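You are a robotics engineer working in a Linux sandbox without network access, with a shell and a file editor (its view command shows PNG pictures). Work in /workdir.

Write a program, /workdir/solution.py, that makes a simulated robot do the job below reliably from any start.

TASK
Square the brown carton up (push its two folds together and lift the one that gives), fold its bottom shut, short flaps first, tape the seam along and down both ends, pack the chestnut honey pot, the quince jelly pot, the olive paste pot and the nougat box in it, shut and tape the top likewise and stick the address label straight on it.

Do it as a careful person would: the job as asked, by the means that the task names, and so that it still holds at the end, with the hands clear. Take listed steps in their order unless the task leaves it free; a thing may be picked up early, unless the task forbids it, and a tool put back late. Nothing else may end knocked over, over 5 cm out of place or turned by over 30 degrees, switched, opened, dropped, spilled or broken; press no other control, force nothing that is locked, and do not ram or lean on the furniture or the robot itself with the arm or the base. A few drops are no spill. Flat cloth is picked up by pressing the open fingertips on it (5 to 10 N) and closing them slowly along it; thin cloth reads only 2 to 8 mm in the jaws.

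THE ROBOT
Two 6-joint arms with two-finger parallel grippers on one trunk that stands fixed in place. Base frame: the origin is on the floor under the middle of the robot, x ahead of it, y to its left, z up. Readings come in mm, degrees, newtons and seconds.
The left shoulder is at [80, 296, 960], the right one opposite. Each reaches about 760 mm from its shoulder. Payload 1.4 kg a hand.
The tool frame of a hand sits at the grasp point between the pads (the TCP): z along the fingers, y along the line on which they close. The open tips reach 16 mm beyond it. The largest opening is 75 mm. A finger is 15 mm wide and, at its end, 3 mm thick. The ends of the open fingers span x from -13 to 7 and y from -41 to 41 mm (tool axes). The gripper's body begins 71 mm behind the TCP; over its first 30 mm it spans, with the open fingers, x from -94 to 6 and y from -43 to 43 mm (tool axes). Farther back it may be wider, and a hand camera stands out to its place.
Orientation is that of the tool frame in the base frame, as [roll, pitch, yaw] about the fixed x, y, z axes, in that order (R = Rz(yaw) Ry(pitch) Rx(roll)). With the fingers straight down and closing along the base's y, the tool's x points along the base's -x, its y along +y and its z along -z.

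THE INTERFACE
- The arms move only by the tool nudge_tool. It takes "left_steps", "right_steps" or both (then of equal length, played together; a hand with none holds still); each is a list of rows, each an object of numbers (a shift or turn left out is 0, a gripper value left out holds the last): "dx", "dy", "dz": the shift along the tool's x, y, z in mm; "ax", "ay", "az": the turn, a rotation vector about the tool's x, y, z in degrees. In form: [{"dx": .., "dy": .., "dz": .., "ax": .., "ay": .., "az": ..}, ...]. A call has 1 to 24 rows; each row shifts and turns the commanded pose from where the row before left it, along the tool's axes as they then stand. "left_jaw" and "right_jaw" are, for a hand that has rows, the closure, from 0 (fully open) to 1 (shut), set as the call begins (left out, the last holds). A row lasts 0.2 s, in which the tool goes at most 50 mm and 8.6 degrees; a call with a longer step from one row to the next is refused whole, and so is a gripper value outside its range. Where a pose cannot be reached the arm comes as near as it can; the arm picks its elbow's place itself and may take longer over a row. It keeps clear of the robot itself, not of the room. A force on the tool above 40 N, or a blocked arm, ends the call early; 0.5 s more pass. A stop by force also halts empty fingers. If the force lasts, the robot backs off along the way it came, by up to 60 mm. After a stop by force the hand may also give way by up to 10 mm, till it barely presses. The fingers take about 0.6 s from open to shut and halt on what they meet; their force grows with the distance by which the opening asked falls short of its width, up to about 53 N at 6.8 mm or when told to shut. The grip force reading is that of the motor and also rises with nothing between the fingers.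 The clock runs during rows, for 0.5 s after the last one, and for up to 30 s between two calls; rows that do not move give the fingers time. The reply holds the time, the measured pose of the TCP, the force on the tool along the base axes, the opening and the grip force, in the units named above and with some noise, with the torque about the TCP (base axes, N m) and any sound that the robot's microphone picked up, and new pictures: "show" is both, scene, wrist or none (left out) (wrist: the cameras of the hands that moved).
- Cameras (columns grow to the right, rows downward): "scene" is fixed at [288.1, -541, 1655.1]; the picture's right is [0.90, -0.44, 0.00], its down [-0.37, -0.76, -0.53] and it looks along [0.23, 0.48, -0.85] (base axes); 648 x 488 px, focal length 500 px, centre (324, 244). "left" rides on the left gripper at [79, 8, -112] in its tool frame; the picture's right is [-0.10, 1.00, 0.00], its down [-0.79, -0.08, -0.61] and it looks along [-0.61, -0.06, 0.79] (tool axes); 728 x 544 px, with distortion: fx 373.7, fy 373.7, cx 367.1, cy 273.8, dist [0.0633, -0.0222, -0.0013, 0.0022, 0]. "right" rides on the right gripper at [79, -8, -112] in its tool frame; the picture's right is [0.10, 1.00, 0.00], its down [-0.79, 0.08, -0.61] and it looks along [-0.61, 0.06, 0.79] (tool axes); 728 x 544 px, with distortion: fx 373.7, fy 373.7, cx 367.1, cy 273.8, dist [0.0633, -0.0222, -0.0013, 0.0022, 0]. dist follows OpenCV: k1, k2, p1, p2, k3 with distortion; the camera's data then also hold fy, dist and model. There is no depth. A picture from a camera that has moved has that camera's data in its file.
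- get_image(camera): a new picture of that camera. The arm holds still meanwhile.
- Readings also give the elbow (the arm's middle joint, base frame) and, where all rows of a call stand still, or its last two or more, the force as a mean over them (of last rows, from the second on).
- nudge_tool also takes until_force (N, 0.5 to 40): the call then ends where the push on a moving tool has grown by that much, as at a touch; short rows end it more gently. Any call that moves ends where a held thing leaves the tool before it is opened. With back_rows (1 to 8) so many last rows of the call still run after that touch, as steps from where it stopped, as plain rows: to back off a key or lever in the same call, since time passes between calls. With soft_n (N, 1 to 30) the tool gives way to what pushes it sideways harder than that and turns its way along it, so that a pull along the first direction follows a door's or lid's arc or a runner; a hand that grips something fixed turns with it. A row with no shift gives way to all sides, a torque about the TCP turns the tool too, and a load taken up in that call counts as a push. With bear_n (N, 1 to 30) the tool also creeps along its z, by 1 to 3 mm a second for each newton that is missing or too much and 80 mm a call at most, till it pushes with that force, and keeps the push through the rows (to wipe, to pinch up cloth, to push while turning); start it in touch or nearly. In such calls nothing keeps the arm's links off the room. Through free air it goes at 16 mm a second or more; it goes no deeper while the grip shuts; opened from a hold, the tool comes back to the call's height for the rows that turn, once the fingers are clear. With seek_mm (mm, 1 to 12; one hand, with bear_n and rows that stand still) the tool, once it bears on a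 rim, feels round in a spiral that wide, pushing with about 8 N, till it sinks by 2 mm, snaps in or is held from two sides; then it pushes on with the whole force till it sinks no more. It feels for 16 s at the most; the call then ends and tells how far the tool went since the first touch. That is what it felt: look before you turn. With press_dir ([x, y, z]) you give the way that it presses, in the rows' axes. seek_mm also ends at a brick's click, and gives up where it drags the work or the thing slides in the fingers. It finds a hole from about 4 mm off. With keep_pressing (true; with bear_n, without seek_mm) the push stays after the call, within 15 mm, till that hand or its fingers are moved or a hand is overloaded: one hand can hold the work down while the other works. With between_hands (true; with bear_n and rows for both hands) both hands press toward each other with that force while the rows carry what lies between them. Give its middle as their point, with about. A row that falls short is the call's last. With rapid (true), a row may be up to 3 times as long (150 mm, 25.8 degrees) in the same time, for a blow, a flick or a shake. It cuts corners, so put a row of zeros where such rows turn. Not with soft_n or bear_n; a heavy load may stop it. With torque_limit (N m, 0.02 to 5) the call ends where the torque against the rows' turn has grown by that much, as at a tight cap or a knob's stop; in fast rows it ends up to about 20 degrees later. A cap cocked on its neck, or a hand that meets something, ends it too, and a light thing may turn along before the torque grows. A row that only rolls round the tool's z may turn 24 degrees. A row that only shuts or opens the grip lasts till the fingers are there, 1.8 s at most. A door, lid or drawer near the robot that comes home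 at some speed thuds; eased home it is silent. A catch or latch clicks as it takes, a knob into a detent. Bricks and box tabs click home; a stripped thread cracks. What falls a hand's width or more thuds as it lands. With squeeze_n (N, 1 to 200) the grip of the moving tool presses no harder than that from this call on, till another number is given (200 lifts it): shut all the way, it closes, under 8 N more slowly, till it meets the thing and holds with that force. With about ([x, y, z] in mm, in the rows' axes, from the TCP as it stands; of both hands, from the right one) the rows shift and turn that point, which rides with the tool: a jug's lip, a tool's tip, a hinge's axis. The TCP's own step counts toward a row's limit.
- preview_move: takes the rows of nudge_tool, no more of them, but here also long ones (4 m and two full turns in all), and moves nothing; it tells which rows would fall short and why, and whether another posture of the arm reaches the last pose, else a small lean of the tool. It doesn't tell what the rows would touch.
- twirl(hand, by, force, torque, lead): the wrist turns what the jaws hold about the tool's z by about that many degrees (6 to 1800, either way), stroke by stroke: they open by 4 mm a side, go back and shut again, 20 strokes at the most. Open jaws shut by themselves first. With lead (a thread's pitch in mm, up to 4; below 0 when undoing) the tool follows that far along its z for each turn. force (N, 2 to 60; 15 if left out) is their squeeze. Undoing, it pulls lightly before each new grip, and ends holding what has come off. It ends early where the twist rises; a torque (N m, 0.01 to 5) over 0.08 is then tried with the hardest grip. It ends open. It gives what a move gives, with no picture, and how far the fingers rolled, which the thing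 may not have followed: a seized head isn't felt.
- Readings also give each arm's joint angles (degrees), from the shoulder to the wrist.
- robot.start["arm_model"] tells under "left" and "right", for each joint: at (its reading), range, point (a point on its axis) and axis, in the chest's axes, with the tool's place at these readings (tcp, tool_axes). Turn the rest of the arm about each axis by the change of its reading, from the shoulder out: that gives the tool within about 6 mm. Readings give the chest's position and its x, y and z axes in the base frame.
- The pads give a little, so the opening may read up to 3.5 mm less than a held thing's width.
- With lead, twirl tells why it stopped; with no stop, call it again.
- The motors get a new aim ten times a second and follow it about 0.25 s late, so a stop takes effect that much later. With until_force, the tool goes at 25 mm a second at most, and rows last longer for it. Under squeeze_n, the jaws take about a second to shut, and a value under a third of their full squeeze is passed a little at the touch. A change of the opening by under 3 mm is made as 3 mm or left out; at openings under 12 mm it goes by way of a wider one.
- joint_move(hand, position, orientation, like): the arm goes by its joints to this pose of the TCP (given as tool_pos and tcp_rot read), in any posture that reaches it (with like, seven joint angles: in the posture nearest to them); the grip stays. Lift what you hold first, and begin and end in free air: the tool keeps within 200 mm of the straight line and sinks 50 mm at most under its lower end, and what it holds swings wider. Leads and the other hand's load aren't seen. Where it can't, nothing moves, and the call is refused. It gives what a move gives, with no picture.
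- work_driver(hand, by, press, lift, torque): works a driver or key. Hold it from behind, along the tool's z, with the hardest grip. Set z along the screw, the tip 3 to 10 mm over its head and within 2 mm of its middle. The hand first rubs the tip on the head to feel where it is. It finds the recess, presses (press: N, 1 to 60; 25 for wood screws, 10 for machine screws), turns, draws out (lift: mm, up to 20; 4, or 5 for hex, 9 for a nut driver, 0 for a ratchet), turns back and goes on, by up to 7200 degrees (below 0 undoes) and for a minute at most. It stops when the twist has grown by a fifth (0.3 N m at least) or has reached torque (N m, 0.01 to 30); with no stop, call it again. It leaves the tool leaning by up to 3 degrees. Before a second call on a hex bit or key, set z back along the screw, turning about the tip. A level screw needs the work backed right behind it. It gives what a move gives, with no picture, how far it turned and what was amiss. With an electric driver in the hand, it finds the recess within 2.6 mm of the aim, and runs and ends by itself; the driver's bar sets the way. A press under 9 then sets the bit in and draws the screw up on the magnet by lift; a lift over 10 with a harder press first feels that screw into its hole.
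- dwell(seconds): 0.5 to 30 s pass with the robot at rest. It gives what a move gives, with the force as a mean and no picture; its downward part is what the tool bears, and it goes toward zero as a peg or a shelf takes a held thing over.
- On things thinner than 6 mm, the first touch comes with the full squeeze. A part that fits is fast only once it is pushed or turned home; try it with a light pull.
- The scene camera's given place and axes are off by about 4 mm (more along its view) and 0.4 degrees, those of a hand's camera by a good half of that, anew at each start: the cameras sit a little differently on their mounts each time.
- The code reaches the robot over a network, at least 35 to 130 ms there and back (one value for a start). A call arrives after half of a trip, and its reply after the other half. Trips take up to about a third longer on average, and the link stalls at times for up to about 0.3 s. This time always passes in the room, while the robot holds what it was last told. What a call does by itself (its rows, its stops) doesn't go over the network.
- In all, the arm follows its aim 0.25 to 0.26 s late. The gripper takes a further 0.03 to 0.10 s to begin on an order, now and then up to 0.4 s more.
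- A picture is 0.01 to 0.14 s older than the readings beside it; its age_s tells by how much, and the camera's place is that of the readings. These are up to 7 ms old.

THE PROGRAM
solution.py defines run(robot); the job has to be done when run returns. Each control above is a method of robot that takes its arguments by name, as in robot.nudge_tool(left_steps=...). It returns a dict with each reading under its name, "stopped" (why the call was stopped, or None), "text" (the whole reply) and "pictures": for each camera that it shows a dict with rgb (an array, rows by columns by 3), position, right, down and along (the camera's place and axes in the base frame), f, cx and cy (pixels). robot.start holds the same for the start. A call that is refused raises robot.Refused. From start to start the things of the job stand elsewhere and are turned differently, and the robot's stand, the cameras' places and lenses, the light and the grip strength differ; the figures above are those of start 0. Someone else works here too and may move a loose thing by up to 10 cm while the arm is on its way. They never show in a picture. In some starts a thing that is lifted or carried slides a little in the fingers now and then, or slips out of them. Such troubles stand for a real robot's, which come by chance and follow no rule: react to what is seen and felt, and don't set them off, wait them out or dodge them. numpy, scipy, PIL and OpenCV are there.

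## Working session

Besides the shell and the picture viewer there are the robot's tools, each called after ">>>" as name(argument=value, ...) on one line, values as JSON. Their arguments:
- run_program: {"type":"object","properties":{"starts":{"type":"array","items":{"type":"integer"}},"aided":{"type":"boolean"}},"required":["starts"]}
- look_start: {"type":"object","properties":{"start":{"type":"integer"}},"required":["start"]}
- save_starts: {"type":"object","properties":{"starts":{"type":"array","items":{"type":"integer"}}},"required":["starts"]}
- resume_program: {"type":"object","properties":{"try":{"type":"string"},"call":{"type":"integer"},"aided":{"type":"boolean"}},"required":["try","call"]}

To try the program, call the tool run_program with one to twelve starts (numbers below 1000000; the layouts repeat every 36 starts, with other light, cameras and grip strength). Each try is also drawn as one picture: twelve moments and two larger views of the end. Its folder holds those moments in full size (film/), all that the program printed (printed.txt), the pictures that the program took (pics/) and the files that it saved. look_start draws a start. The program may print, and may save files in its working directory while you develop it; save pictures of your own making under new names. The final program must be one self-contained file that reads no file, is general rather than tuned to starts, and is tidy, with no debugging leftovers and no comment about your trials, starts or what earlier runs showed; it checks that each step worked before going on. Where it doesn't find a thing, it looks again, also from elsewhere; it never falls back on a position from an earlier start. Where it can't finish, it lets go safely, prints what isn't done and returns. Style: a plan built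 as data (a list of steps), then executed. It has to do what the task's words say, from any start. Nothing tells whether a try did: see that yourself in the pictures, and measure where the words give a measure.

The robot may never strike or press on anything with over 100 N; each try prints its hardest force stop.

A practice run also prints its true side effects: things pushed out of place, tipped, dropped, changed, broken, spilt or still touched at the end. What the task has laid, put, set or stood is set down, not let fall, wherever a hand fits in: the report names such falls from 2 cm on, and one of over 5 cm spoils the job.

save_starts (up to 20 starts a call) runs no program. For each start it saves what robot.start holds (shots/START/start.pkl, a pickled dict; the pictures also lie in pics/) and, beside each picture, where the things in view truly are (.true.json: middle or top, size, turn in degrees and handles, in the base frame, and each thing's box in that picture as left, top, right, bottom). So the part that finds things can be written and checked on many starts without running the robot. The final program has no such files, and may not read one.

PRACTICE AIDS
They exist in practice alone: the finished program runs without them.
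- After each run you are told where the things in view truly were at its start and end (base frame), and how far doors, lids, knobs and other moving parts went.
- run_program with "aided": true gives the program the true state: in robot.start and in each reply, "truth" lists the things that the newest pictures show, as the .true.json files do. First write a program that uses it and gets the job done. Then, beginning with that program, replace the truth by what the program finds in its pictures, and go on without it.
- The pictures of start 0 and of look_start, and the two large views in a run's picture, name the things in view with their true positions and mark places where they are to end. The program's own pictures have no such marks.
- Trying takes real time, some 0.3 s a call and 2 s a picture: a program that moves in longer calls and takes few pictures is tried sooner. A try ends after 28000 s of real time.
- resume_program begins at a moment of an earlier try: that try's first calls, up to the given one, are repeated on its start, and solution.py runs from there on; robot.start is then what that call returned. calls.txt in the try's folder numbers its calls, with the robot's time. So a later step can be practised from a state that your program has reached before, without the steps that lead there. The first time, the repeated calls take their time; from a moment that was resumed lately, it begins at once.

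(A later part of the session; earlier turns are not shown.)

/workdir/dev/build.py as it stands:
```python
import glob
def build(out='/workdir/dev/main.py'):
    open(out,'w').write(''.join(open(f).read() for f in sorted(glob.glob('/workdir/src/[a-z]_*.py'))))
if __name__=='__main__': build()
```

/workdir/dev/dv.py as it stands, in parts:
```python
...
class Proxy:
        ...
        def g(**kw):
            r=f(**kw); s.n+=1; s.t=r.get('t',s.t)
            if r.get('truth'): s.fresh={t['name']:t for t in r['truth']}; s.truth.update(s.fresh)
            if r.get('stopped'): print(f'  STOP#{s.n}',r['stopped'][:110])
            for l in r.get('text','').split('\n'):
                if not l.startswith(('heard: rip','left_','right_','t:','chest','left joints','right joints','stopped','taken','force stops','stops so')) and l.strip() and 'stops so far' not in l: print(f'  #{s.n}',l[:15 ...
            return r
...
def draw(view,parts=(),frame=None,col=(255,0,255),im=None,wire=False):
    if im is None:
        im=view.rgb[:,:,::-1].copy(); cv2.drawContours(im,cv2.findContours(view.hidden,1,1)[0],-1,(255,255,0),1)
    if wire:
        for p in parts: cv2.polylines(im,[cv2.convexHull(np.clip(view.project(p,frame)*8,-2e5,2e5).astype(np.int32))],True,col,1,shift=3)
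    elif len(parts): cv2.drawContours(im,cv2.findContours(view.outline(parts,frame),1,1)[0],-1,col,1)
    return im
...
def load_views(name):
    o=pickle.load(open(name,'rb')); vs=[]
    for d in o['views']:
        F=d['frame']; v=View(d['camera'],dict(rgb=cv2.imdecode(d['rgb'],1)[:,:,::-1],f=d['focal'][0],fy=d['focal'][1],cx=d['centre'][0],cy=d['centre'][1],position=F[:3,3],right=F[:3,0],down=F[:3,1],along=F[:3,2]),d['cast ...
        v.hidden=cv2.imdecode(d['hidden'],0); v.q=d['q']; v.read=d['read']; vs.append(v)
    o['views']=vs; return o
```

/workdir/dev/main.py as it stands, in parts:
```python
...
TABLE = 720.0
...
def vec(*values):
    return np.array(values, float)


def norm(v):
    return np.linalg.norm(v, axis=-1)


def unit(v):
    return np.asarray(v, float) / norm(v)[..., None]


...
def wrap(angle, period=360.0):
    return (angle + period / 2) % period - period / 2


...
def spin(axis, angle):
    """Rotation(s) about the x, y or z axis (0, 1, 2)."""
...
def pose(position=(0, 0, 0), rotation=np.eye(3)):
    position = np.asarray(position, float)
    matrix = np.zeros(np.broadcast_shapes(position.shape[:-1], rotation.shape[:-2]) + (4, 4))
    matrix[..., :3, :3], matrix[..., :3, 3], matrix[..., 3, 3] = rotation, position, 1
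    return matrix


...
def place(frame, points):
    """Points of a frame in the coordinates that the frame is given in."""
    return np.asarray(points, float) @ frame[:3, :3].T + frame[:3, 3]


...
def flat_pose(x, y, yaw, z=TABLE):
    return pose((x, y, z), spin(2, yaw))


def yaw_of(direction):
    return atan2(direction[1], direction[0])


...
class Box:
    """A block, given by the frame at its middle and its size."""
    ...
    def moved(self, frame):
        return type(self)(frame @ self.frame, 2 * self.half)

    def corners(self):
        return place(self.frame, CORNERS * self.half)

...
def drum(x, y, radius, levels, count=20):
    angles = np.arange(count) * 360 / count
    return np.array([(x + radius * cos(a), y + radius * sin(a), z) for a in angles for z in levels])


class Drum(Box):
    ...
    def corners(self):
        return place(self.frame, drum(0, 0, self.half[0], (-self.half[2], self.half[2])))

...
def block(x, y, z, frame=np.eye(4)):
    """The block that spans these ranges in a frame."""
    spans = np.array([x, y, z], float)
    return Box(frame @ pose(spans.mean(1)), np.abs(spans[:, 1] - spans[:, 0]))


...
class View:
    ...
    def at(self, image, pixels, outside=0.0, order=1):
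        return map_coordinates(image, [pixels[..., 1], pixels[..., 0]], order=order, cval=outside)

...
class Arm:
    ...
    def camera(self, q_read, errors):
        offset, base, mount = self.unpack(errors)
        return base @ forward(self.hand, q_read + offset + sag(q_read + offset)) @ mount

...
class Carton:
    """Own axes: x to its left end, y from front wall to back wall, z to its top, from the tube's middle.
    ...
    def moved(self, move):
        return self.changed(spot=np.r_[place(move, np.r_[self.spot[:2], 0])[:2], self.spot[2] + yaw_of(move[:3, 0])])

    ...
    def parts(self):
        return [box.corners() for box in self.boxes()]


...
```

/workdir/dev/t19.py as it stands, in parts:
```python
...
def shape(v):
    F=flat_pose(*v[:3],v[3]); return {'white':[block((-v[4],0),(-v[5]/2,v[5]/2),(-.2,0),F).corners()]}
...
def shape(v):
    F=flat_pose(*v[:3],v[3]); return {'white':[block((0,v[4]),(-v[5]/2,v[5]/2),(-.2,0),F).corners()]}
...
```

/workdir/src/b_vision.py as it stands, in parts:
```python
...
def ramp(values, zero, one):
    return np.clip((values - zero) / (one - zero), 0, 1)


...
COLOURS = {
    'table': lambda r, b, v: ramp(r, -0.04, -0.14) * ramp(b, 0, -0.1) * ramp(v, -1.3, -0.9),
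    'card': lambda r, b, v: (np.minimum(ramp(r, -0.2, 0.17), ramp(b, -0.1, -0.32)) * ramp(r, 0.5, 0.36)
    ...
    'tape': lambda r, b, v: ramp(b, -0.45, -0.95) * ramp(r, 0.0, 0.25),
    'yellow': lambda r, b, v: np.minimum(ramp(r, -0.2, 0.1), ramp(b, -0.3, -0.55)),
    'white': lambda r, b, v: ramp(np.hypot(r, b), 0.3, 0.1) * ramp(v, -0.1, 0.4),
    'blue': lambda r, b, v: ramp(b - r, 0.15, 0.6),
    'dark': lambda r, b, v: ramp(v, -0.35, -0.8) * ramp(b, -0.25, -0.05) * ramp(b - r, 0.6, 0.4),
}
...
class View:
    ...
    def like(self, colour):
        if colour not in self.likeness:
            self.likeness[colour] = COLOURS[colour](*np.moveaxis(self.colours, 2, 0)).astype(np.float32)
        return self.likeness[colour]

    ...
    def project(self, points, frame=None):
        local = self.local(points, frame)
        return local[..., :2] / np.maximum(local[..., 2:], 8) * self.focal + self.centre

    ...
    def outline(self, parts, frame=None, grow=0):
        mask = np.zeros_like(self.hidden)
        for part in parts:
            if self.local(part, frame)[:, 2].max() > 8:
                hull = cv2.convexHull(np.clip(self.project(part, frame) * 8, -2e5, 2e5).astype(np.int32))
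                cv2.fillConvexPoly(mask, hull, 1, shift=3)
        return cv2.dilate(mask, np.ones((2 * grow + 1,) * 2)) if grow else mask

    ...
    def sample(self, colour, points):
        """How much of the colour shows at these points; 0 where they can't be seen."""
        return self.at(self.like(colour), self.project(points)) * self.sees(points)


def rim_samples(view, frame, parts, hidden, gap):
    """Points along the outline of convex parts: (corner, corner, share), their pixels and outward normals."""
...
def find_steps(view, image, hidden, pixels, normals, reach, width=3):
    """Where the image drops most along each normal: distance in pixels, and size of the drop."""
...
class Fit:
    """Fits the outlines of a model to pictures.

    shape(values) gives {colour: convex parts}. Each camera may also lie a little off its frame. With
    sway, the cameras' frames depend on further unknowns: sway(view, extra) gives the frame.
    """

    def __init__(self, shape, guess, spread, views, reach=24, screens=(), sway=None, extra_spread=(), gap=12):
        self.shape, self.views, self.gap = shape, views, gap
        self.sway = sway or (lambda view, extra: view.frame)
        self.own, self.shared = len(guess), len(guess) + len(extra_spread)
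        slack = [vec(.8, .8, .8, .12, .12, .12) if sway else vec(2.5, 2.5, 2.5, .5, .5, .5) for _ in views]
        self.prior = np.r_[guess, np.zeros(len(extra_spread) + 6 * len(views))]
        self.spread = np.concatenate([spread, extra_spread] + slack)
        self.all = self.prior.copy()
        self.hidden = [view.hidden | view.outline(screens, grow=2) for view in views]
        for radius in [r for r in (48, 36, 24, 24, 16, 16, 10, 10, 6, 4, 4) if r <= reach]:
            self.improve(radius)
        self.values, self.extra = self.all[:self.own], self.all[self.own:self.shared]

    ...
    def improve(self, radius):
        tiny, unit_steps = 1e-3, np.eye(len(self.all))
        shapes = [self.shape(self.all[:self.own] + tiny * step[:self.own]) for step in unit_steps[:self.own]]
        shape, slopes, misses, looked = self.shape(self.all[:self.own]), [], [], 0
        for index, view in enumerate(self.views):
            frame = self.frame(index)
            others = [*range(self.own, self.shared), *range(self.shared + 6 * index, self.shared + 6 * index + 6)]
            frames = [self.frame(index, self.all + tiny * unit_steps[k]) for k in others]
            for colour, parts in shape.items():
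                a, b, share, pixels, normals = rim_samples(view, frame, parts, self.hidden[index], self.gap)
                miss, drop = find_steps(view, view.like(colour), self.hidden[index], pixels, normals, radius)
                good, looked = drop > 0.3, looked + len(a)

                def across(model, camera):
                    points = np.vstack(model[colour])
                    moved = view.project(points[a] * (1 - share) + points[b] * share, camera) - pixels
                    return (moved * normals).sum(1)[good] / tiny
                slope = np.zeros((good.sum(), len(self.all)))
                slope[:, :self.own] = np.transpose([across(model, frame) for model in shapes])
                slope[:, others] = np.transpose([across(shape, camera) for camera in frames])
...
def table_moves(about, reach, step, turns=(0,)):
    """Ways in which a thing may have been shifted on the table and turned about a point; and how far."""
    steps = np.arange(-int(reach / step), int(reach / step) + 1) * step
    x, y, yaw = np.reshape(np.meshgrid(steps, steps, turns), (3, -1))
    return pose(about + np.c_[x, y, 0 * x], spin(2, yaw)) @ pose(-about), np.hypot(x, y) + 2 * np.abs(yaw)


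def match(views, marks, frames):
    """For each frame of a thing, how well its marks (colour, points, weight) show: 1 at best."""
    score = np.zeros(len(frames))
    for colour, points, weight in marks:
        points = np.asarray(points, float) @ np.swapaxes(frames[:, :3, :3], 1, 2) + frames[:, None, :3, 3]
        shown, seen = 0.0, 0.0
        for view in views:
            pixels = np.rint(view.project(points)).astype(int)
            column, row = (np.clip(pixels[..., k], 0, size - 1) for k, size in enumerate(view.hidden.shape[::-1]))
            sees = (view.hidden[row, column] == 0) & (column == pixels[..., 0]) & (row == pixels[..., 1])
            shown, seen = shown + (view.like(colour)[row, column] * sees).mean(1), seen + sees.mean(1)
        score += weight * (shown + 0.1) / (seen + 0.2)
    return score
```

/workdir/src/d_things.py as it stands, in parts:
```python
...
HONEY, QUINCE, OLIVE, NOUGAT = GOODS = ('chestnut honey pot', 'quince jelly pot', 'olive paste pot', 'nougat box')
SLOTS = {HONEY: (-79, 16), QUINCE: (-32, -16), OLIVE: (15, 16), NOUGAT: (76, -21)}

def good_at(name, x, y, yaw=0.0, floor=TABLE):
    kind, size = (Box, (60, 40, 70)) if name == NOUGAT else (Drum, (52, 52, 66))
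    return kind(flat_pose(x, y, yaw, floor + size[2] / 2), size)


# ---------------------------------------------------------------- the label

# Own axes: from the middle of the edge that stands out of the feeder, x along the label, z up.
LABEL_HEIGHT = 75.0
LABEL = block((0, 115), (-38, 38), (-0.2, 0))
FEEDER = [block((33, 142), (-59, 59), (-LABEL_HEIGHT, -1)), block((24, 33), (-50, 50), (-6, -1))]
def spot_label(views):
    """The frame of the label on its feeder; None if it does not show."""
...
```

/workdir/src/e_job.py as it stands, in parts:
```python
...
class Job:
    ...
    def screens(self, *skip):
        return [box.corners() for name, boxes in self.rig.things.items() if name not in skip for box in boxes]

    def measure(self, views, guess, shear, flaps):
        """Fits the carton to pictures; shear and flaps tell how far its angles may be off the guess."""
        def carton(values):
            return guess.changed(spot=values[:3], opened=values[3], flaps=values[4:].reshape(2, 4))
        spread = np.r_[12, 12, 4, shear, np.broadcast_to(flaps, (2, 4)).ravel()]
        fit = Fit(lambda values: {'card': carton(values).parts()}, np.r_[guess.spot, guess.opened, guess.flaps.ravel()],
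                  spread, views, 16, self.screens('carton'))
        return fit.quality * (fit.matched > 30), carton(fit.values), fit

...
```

View /workdir/v/a.png

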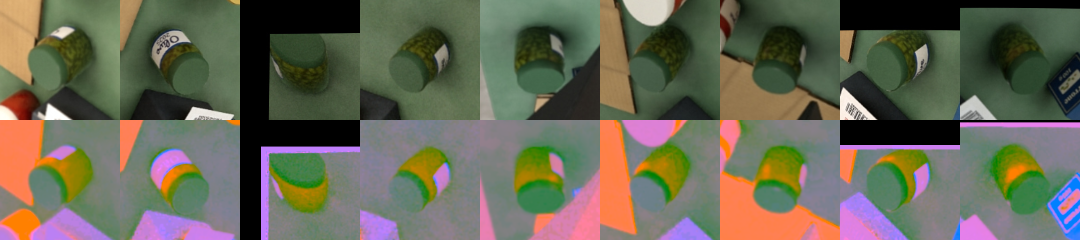

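```bash
cd /workdir; python - <<'E'
p='src/b_vision.py'; s=open(p).read()
s=s.replace("""    'yellow': lambda r, b, v: np.minimum(ramp(r, -0.2, 0.1), ramp(b, -0.3, -0.55)),
""","""    'yellow': lambda r, b, v: ramp(r, -0.1, 0.02) * ramp(r, 0.32, 0.22) * ramp(b, -0.4, -0.52) * ramp(b, -1.0, -0.8),
    'olive': lambda r, b, v: ramp(b, -0.45, -0.75) * ramp(r, 0.1, -0.05),
    'other': lambda r, b, v: np.maximum.reduce([ramp(r, -0.18, 0), ramp(b, -0.4, -0.8), ramp(b, -0.15, 0.2)]),
""")
old=s[s.index("def match("):]
new='''def match(views, marks, frames):
    """For each frame of a thing, how well its marks (colour, points, weight) show: 1 at best.

    Points may come with normals; they then count only where they face the camera.
    """
    score, turns = np.zeros(len(frames)), np.swapaxes(frames[:, :3, :3], 1, 2)
    for colour, given, weight in marks:
        given = np.asarray(given, float)
        points, shown, seen = given[:, :3] @ turns + frames[:, None, :3, 3], 0.0, 0.0
        for view in views:
            pixels = np.rint(view.project(points)).astype(int)
            column, row = (np.clip(pixels[..., k], 0, size - 1) for k, size in enumerate(view.hidden.shape[::-1]))
            sees = (view.hidden[row, column] == 0) & (column == pixels[..., 0]) & (row == pixels[..., 1])
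            if given.shape[1] > 3:
                sees &= (unit(view.frame[:3, 3] - points) * (given[:, 3:] @ turns)).sum(-1) > 0.3
            shown, seen = shown + (view.like(colour)[row, column] * sees).mean(1), seen + sees.mean(1)
        score += weight * (shown + 0.06) / (seen + 0.15)
    return score
'''
s=s.replace(old,new)
open(p,'w').write(s)
p='src/d_things.py'; s=open(p).read()
s=s.replace('''

# ---------------------------------------------------------------- the label
''','''

def good_marks(name):
    top, side = {HONEY: ('yellow', 'tape'), QUINCE: ('white', 'red'), OLIVE: ('table', 'olive'), NOUGAT: ('blue', 'blue')}[name]
    ring = drum(0, 0, 22, (-22, 6), 12)
    return [(top, drum(0, 0, 14, [33], 6), 0.35), (side, np.c_[ring, unit(ring * (1, 1, 0))], 0.65)]


def spot_good(name, views, about, reach, screens):
    """A good that stands within reach of a place; None if it does not show there."""
    frames = table_moves(about, reach, 6)[0] @ good_at(name, *about[:2]).frame
    score = match(views, good_marks(name), frames)
    if score.max() < 0.45:
        return None
    frame = frames[score.argmax()]
    if name == NOUGAT:
        frames = table_moves(frame[:3, 3], 15, 3, range(0, 180, 6))[0] @ frame
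        inside = [(x, y, 35) for x in (-25, 0, 25) for y in (-15, 15)] + [(x, y, -30) for x in (-25, 25) for y in (-15, 15)]
        frame = frames[match(views, [('blue', inside, 1)], frames).argmax()]
    colour = 'blue' if name == NOUGAT else 'other'
    fit = Fit(lambda v: {colour: [good_at(name, *v).corners()]}, [*frame[:2, 3], yaw_of(frame[:3, 0])],
              (8, 8, 10 if name == NOUGAT else 0.01), views, 10, screens * (name != NOUGAT), gap=5)
    spot_good.info = (score.max(), fit.quality, fit.matched, norm(fit.values[:2] - frame[:2, 3]))
    return good_at(name, *fit.values)


# ---------------------------------------------------------------- the table and the leaflet on it

def table_edge(views, outward, distances, along):
    """How far out in a direction the table ends."""
    points = (np.multiply.outer(distances, outward)[:, None] + np.outer(along, np.abs(np.cross(outward, Z))) + TABLE * Z)
    inner, outer = points - 10 * outward, points + 10 * outward
    ends = sum((view.sample('table', inner) * (view.sees(outer) - view.sample('table', outer))).sum(1) for view in views)
    beyond = np.max([view.sample('table', points + 45 * outward) for view in views], 0).mean(1)
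    return distances[np.argmax(ends * (1 - beyond))]


def spot_leaflet(views, edge):
    """Blocks for the leaflet that stands like a tent behind the carton; None if it does not show."""
    middle = vec(edge + 450, -250, TABLE)
    frames = table_moves(middle, 250, 10, range(-24, 25, 3))[0] @ pose(middle)
    marks = [('white', [(4, y, 10) for y in range(-195, 196, 65)], 0.5),
             ('table', [(-12, y, 0) for y in range(-195, 196, 130)] + [(10, -228, 0), (10, 228, 0)], 0.5)]
    score = match(views, marks, frames)
    frame = frames[score.argmax()]
    spot_leaflet.info = (score.max(), frame[:2, 3], yaw_of(frame[:3, 0]))
    if score.max() > 0.65:
        return [block((-4, 120), (-218, 218), (0, 305), frame @ pose(rotation=spin(1, 18)))]
    return None


# ---------------------------------------------------------------- the label
''')
open(p,'w').write(s)
E
python dev/build.py; cd dev; cat > t23.py <<'E'
from dv import *
ims=[]
for s in (4,9,15,17,24,30):
    o=load_views(f'/workdir/runs/073_start{s}/views.pkl'); V=o['views']; T=o['truth']; t=time.time()
    fr=-table_edge(V,-X,np.arange(-450,-90,4.),np.arange(-700,300,15.)); le=table_edge(V,Y,np.arange(250,650,4.),np.arange(fr+20,fr+600,15.))
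    lf=spot_leaflet(V[:1]+V[-3:]+V[1:17:3],fr); F=spot_label(V[:1]+V[17:21]); l=T['address label']
    print(s,fr,le,spot_leaflet.info,'label',None if F is None else np.r_[place(F,[57,0,0])-l['centre'],wrap(yaw_of(F[:3,0])-90-l['yaw'])],'cart',o['spot'][:2]-T['brown carton']['centre'][:2],round(time.time()-t,1))
    sc=Carton(o['spot']).parts()+[b.moved(F).corners() for b in FEEDER+[LABEL]]; G={}
    for rnd in (0,1):
      for n in GOODS:
        G[n]=g=spot_good(n,V[:1]+V[17:21],vec(420,150,TABLE) if not rnd else G[n].frame[:3,3],300 if not rnd else 12,sc+[b.corners() for m,b in G.items() if m!=n and b is not None])
        if rnd or g is None: print('   ',n[:5],None if g is None else np.r_[g.frame[:2,3]-T[n]['centre'][:2],wrap(yaw_of(g.frame[:3,0])-T[n]['yaw'],180)*(n==NOUGAT)],np.round(spot_good.info,2).tolist(),end='')
    print(round(time.time()-t,1))
    v=V[20]; ims.append(draw(v,[b.corners() for b in list(G.values())+lf],wire=True)[:330,110:620])
cv2.imwrite('/workdir/v/a.png',np.vstack([np.hstack(ims[:3]),np.hstack(ims[3:])]))
E
python t23.py
```

```text
4 214.0 438.0 (np.float64(0.9431970163409615), array([ 644., -300.]), np.float64(0.0)) label [-1.5 -4.6 -0.6 -0.3] cart [-0.1 -3.8] 1.9
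    chest [ 0.  -4.4 -0. ] [0.77, 0.86, 64.0, 0.67]    quinc [ 0.3 -5.3  0. ] [0.69, 0.73, 69.0, 0.58]    olive [ 1.3 -3.3  0. ] [0.77, 0.64, 77.0, 0.32]    nouga [-1.1 -6.3 -0.5] [0.65, 0.77, 166.0, 4.03]2.9
9 250.0 386.0 (np.float64(0.9581802041660485), array([ 690., -360.]), np.float64(3.0000000000000004)) label None cart [-1.4 -2.7] 1.4Traceback (most recent call last):
  File "/workdir/dev/t23.py", line 8, in <module>
    sc=Carton(o['spot']).parts()+[b.moved(F).corners() for b in FEEDER+[LABEL]]; G={}
                                  ~~~~~~~^^^
  File "/workdir/dev/main.py", line 139, in moved
    return type(self)(frame @ self.frame, 2 * self.half)
                      ~~~~~~^~~~~~~~~~~~
ValueError: matmul: Input operand 0 does not have enough dimensions (has 0, gufunc core with signature (n?,k),(k,m?)->(n?,m?) requires 1)
```

```bash
cd /workdir/dev; cat > t24.py <<'E'
from dv import *
A=[];B=[]
for s in (4,9,15,17,24,30):
    o=load_views(f'/workdir/runs/073_start{s}/views.pkl'); V=o['views']; T=o['truth']; l=T['address label']
    off=np.r_[o['spot'][:2]-T['brown carton']['centre'][:2],0]; F=flat_pose(*(l['centre']+off)[:2],l['yaw']+90,795)@pose((-57,0,0))
    W=place(F,[(x,y,0) for x in (8,40,75,105) for y in (-30,30)]); D=place(F,[(x,y,0) for x in (50,75,100,128) for y in (-49,49)]+[(128,y,0) for y in (-20,20)]); out=[]
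    for k,v in enumerate(V):
        if v.sees(W).all() and v.sees(D).all():
            out.append((k,round(float(v.sample('white',W).mean()),1),round(float(v.sample('dark',D).mean()),1)))
            for L,P in ((A,W),(B,D)): L+=list(np.stack([v.at(v.colours[...,i],v.project(P)) for i in range(3)],1))
    print(s,out)
for L in (A,B): print((np.percentile(L,[5,20,50,80,95],axis=0).T*100).round())
E
python t24.py
```

```text
4 [(0, 1.0, 0.1), (18, 1.0, 0.1), (19, 1.0, 0.4), (20, 1.0, 0.5)]
9 [(0, 1.0, 0.0), (12, 1.0, 0.2)]
15 [(0, 1.0, 0.0), (9, 1.0, 0.1), (12, 1.0, 0.4), (16, 1.0, 0.5), (18, 1.0, 0.5)]
17 [(0, 1.0, 0.0), (18, 1.0, 0.4), (19, 1.0, 0.6)]
24 [(0, 1.0, 0.3), (18, 1.0, 0.1)]
30 [(0, 1.0, 0.2), (9, 1.0, 0.2), (16, 1.0, 0.1), (19, 1.0, 0.1)]
[[-8. -4. -1.  1.  2.]
 [-6. -4.  1.  3.  5.]
 [43. 49. 55. 69. 76.]]
[[ -9.  -8.  -6.  -4.  -2.]
 [ -4.   2.   4.   7.   9.]
 [-64. -55. -44. -35. -31.]]
```

```bash
cd /workdir; python - <<'E'
p='src/b_vision.py'; s=open(p).read()
s=s.replace("ramp(v, -0.35, -0.8) * ramp(b, -0.25, -0.05) * ramp(b - r, 0.6, 0.4),","ramp(np.hypot(r + 0.06, b - 0.05), 0.26, 0.14) * ramp(v, 0.25, -0.1),")
open(p,'w').write(s)
E
python dev/build.py; cd dev; python t23.py | sed 's/np.float64//g'
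```

```text
4 214.0 438.0 ((0.9431970163409615), array([ 644., -300.]), (0.0)) label [-1.5 -4.6 -0.6 -0.3] cart [-0.1 -3.8] 1.9
    chest [ 0.  -4.4 -0. ] [0.77, 0.86, 64.0, 0.67]    quinc [ 0.3 -5.3  0. ] [0.69, 0.73, 69.0, 0.58]    olive [ 1.3 -3.3  0. ] [0.77, 0.64, 77.0, 0.32]    nouga [-1.1 -6.3 -0.5] [0.65, 0.77, 166.0, 4.03]3.1
9 250.0 386.0 ((0.9581802041660485), array([ 690., -360.]), (3.0000000000000004)) label [-3.8 -3.6  0.3 -0.9] cart [-1.4 -2.7] 1.6
    chest [-0.9 -2.4  0. ] [0.64, 0.82, 42.0, 7.51]    quinc [-0.1 -4.1  0. ] [0.65, 0.65, 85.0, 5.2]    olive [ 2.2 -4.1  0. ] [0.78, 0.37, 66.0, 5.8]    nouga [ 2.2 -1.9 -0.5] [0.72, 0.75, 186.0, 2.9]2.7
15 254.0 446.0 ((0.8207820389435299), array([ 684., -270.]), (0.0)) label [-5.1  3.1  0.  -0.1] cart [-3.3  3.2] 1.7
    chest [-3.1  1.8  0. ] [0.67, 0.76, 129.0, 0.37]    quinc [-3.2  2.4  0. ] [0.69, 0.85, 147.0, 0.15]    olive [-4.1 -5.2 -0. ] [0.84, 0.35, 36.0, 2.54]    nouga [-2.6  2.9  1. ] [0.75, 0.72, 102.0, 2.93]2.6
17 202.0 438.0 ((0.8675185465755373), array([ 652., -300.]), (-12.0)) label [-9.6  0.8  0.1 -0.1] cart [-6.4  1.8] 1.6
    chest [-6.9 -2.7  0. ] [0.6, 0.74, 107.0, 8.46]    quinc [-7.4  3.4  0. ] [0.75, 0.69, 111.0, 5.93]    olive [-5.  1.  0.] [0.87, 0.55, 83.0, 8.04]    nouga [-5.6  1.3 -0.4] [0.82, 0.81, 209.0, 0.03]2.7
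24 430.0 390.0 ((0.7557503197580266), array([ 630., -460.]), (9.0)) label [-6.9 -2.   0.9 -0.2] cart [-3.  -1.7] 1.5
    chest None [0.82, 0.81, 209.0, 0.03]Traceback (most recent call last):
  File "/workdir/dev/t23.py", line 11, in <module>
    G[n]=g=spot_good(n,V[:1]+V[17:21],vec(420,150,TABLE) if not rnd else G[n].frame[:3,3],300 if not rnd else 12,sc+[b.corners() for m,b in G.items() if m!=n and b is not None])
                                                                         ^^^^^^^^^^
AttributeError: 'NoneType' object has no attribute 'frame'
```

View /workdir/v/a.png

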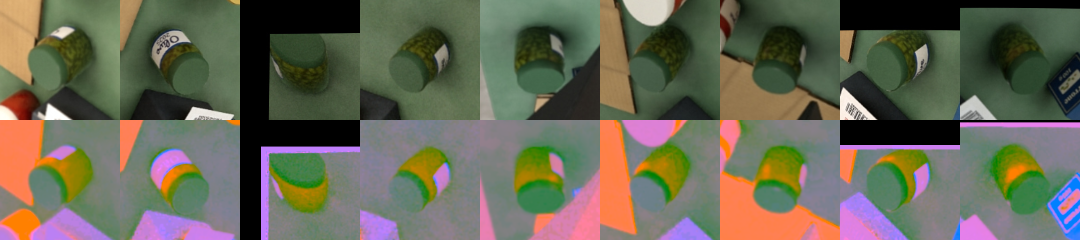

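```bash
cd /workdir; python - <<'E'
p='src/b_vision.py'; s=open(p).read()
s=s.replace("ramp(r, -0.04, -0.14) * ramp(b, 0, -0.1) * ramp(v, -1.3, -0.9),","ramp(r, -0.04, -0.14) * ramp(b, 0, -0.1) * ramp(b, -0.85, -0.5) * ramp(v, -1.3, -0.9),")
s=s.replace("        self.hidden = [view.hidden | view.outline(screens, grow=2) for view in views]\n","""        self.hidden = [{colour: view.hidden | view.outline(parts, grow=2) for colour, parts in dict(screens).items()}
                       for view in views]
""")
s=s.replace("""                a, b, share, pixels, normals = rim_samples(view, frame, parts, self.hidden[index], self.gap)
                miss, drop = find_steps(view, view.like(colour), self.hidden[index], pixels, normals, radius)
""","""                hidden = self.hidden[index].get(colour, view.hidden)
                a, b, share, pixels, normals = rim_samples(view, frame, parts, hidden, self.gap)
                miss, drop = find_steps(view, view.like(colour), hidden, pixels, normals, radius)
""")
s=s.replace("""    shape(values) gives {colour: convex parts}. Each camera may also lie a little off its frame. With
    sway, the cameras' frames depend on further unknowns: sway(view, extra) gives the frame.
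""","""    shape(values) gives {colour: convex parts}; screens, in the same form, are where outlines can't be told.
    Each camera may also lie a little off its frame. With sway, the cameras' frames depend on further
    unknowns: sway(view, extra) gives the frame.
""")
open(p,'w').write(s)
p='src/e_job.py'; s=open(p).read()
s=s.replace("spread, views, 16, self.screens('carton'))","spread, views, 16, {'card': self.screens('carton', 'leaflet')})")
open(p,'w').write(s)
p='src/d_things.py'; s=open(p).read()
old=s[s.index("def good_marks"):s.index("def spot_leaflet")]
new='''def good_shape(name, frame):
    if name == NOUGAT:
        return {'blue': [Box(frame, (60, 40, 70)).corners()]}
    lid = place(frame, drum(0, 0, LIDR, (LIDZ, 33)))
    return {'other': [place(frame, drum(0, 0, BODYR, (BODY0, BODY1))), lid], TINTS[name][0]: [lid]}
LIDR, LIDZ, BODYR, BODY0, BODY1 = 23, 21, 26, -33, 17


def spot_good(name, views, about, reach, screens):
    """A good that stands within reach of a place; None if it does not show there."""
    (top, side), ring = TINTS[name], drum(0, 0, 22, (-22, 6), 12)
    frames = table_moves(about, reach, 6)[0] @ good_at(name, *about[:2]).frame
    score = match(views, [(top, drum(0, 0, 17, [33], 8), 0.35), (side, np.c_[ring, unit(ring * (1, 1, 0))], 0.65)], frames)
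    if score.max() < 0.45:
        return None
    frame = frames[score.argmax()]
    if name == NOUGAT:
        frames = table_moves(frame[:3, 3], 15, 3, range(0, 180, 6))[0] @ frame
        inside = [(x, y, z) for x in (-25, 0, 25) for y in (-15, 15) for z in (-30, 35)]
        frame = frames[match(views, [('blue', inside, 1)], frames).argmax()]
    fit = Fit(lambda v: good_shape(name, good_at(name, *v).frame), [*frame[:2, 3], yaw_of(frame[:3, 0])], (8, 8, 10),
              views, 16, {'other': screens}, gap=5)
    spot_good.info = (score.max(), fit.quality, fit.matched, norm(fit.values[:2] - frame[:2, 3]))
    return good_at(name, *fit.values)


# ---------------------------------------------------------------- the table and the leaflet on it

def table_edge(views, outward, distances, along):
    """How far out in a direction the table shows."""
    points = np.outer(distances, outward)[:, None] + np.outer(along, np.abs(np.cross(outward, Z))) + TABLE * Z
    bare = sum(view.sample('table', points) for view in views) > 0.5 * sum(view.sees(points) * 1 for view in views)
    return distances[bare.mean(1) > 0.25].max(initial=distances[0])


'''
s=s.replace(old,new)
s=s.replace("SLOTS = {","TINTS = {HONEY: ('yellow', 'tape'), QUINCE: ('white', 'red'), OLIVE: ('table', 'olive'), NOUGAT: ('blue', 'blue')}\nSLOTS = {")
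open(p,'w').write(s)
E
python dev/build.py; cd dev; cat > t25.py <<'E'
from dv import *
for s in (4,15,17,30):
    o=load_views(f'/workdir/runs/073_start{s}/views.pkl'); V=o['views'][17:21]; T=o['truth']; off=o['spot'][:2]-T['brown carton']['centre'][:2]
    G={n:good_at(n,*(T[n]['centre'][:2]+off),T[n]['yaw']) for n in GOODS}; F=spot_label(o['views'][:1]+V)
    for n in GOODS[:3]:
        def sh(v):
            fr=good_at(n,*v[:2]).frame; lid=place(fr,drum(0,0,v[2],(v[3],33))); return {'other':[place(fr,drum(0,0,v[4],(v[5],v[6]))),lid],TINTS[n][0]:[lid]}
        f=Fit(sh,[*G[n].frame[:2,3],23,21,26,-33,17],[5,5,3,3,3,3,3],V,10,{'other':Carton(o['spot']).parts()+[b.moved(F).corners() for b in FEEDER]+[b.corners() for m,b in G.items() if m!=n]},gap=5); print(n[:3],f.values[2:],round(f.quality,2),end=' ')
    print()
E
python t25.py;  sed -i 's/V\[:1\]+V\[17:21\],vec/V[:1]+V[17:21]+V[1:9:2]*(s==24),vec/' t23.py; python t23.py | sed 's/np.float64//g'
```

```text
che [ 24.1  21.1  26.2 -31.9  16.9] 0.84 qui [ 23.7  21.5  25.9 -31.8  17.7] 0.73 oli [ 22.8  19.4  24.7 -28.7  16.9] 0.57 
che [ 24.6  23.8  26.5 -27.   18.7] 0.93 qui [ 23.7  22.9  26.6 -27.8  18.3] 0.92 oli [ 23.5  21.2  23.9 -32.   17. ] 0.31 
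che [ 24.3  23.7  26.6 -29.2  16.2] 0.75 qui [ 23.7  22.5  26.3 -27.5  16.3] 0.92 oli [ 22.4  20.9  24.3 -29.   17. ] 0.56 
che [ 24.5  25.1  26.7 -28.1  19.3] 0.95 qui [ 23.9  22.2  26.5 -28.5  17.6] 0.95 oli [ 26.4  19.9  22.8 -30.8  17. ] 0.35 
4 210.0 434.0 ((0.9231560149532825), array([ 640., -300.]), (0.0)) label [-1.5 -4.6 -0.6 -0.3] cart [-0.1 -3.8] 2.3
    chest [ 1.3 -5.1 -0. ] [0.75, 0.82, 118.0, 5.53]    quinc [-0.7 -5.5  0. ] [0.67, 0.77, 133.0, 0.53]    olive [ 1. -3.  0.] [0.76, 0.44, 109.0, 0.38]    nouga [-1.1 -6.3 -0.5] [0.64, 0.77, 166.0, 4.04]4.3
9 254.0 386.0 ((0.9698088015456476), array([ 694., -360.]), (3.0000000000000004)) label [-3.8 -3.6  0.3 -0.9] cart [-1.4 -2.7] 2.0
    chest [-0.1 -0.2  0. ] [0.65, 0.79, 88.0, 0.24]    quinc [-1.2 -1.6  0. ] [0.58, 0.78, 209.0, 5.65]    olive [ 0.5 -2.7  0. ] [0.78, 0.27, 77.0, 5.69]    nouga [ 2.2 -1.9 -0.5] [0.72, 0.75, 186.0, 2.9]3.5
15 254.0 442.0 ((0.8207820389435299), array([ 684., -270.]), (0.0)) label [-5.1  3.1  0.  -0.1] cart [-3.3  3.2] 1.8
    chest [-4.3  2.8  0. ] [0.63, 0.78, 242.0, 0.06]    quinc [-3.1  2.8  0. ] [0.69, 0.86, 272.0, 0.17]    olive [-4.7 -2.7 -0. ] [0.83, 0.28, 52.0, 5.84]    nouga [-2.6  2.9  1. ] [0.73, 0.72, 102.0, 2.94]3.3
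17 202.0 438.0 ((0.8675185465755373), array([ 652., -300.]), (-12.0)) label [-9.6  0.8  0.1 -0.1] cart [-6.4  1.8] 2.1
    chest [-7.4 -1.3  0. ] [0.59, 0.66, 170.0, 11.59]    quinc [-8.8  0.5  0. ] [0.73, 0.85, 250.0, 0.43]    olive [-4.9 -0.2  0. ] [0.88, 0.45, 128.0, 0.75]    nouga [-5.6  1.3 -0.4] [0.8, 0.81, 209.0, 0.03]3.7
24 162.0 390.0 ((0.9530619040399325), array([ 612., -340.]), (0.0)) label [-6.9 -2.   0.9 -0.2] cart [-3.  -1.7] 1.7
    chest [-6.  1. -0.] [0.59, 0.51, 64.0, 4.95]    quinc [-5.7 -0.7 -0. ] [0.7, 0.82, 330.0, 5.81]    olive [-4.7 -2.2  0. ] [0.79, 0.31, 96.0, 0.2]    nouga [-4.1 -1.4 -0. ] [0.78, 0.9, 214.0, 2.98]4.9
30 350.0 538.0 ((0.9829021366067403), array([ 830., -170.]), (-9.0)) label [-1.6 -7.6  0.4 -0.9] cart [ 1.9 -3.5] 2.1
    chest [ 6.6 -3.6  0. ] [0.77, 0.87, 309.0, 0.16]    quinc [ 3.3 -6.1 -0. ] [0.7, 0.94, 317.0, 0.41]    olive [ 6.9 -3.8 -0. ] [0.83, 0.25, 54.0, 12.66]    nouga [ 5.9 -6.6 -1.6] [0.83, 0.84, 173.0, 3.27]4.2
```

```bash
cd /workdir && ls && wc -l src/*.py dev/dv.py dev/dry.py dev/build.py && cat solution.py && cat dev/build.py
```

```text
dev
pics
runs
shots
solution.py
src
start0
v
  299 src/a_geom.py
  239 src/b_vision.py
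  387 src/c_rig.py
  154 src/d_carton.py
  132 src/d_things.py
  504 src/e_job.py
  140 dev/dv.py
   38 dev/dry.py
    4 dev/build.py
 1897 total
import sys; sys.path.insert(0,'/workdir/dev')
from dv import *
def run(robot):
    t0=time.time(); job=begin(robot); rig=job.rig; job.survey(); views=job.views[2:]
    for h,t,d in ((LEFT,(380,200,750),(0,0,-1)),(LEFT,(450,100,750),(1,-.3,-1)),(LEFT,(480,200,750),(.6,-.6,-1)),(RIGHT,(430,100,750),(.4,1,-1)),(RIGHT,(700,-230,800),(1,0,-.6)),(RIGHT,(470,-520,750),(.3,0,-1))):
        views.append(rig.look(h,vec(*t),vec(*d),380))
        if d==(.6,-.6,-1): rig.park(LEFT)
    rig.park(RIGHT); pack_views(job,views,'views.pkl',spot=job.carton.spot); print(job.carton.spot,len(views),round(time.time()-t0),round(time.process_time())); save(job,'survey')
import glob
def build(out='/workdir/dev/main.py'):
    open(out,'w').write(''.join(open(f).read() for f in sorted(glob.glob('/workdir/src/[a-z]_*.py'))))
if __name__=='__main__': build()
```

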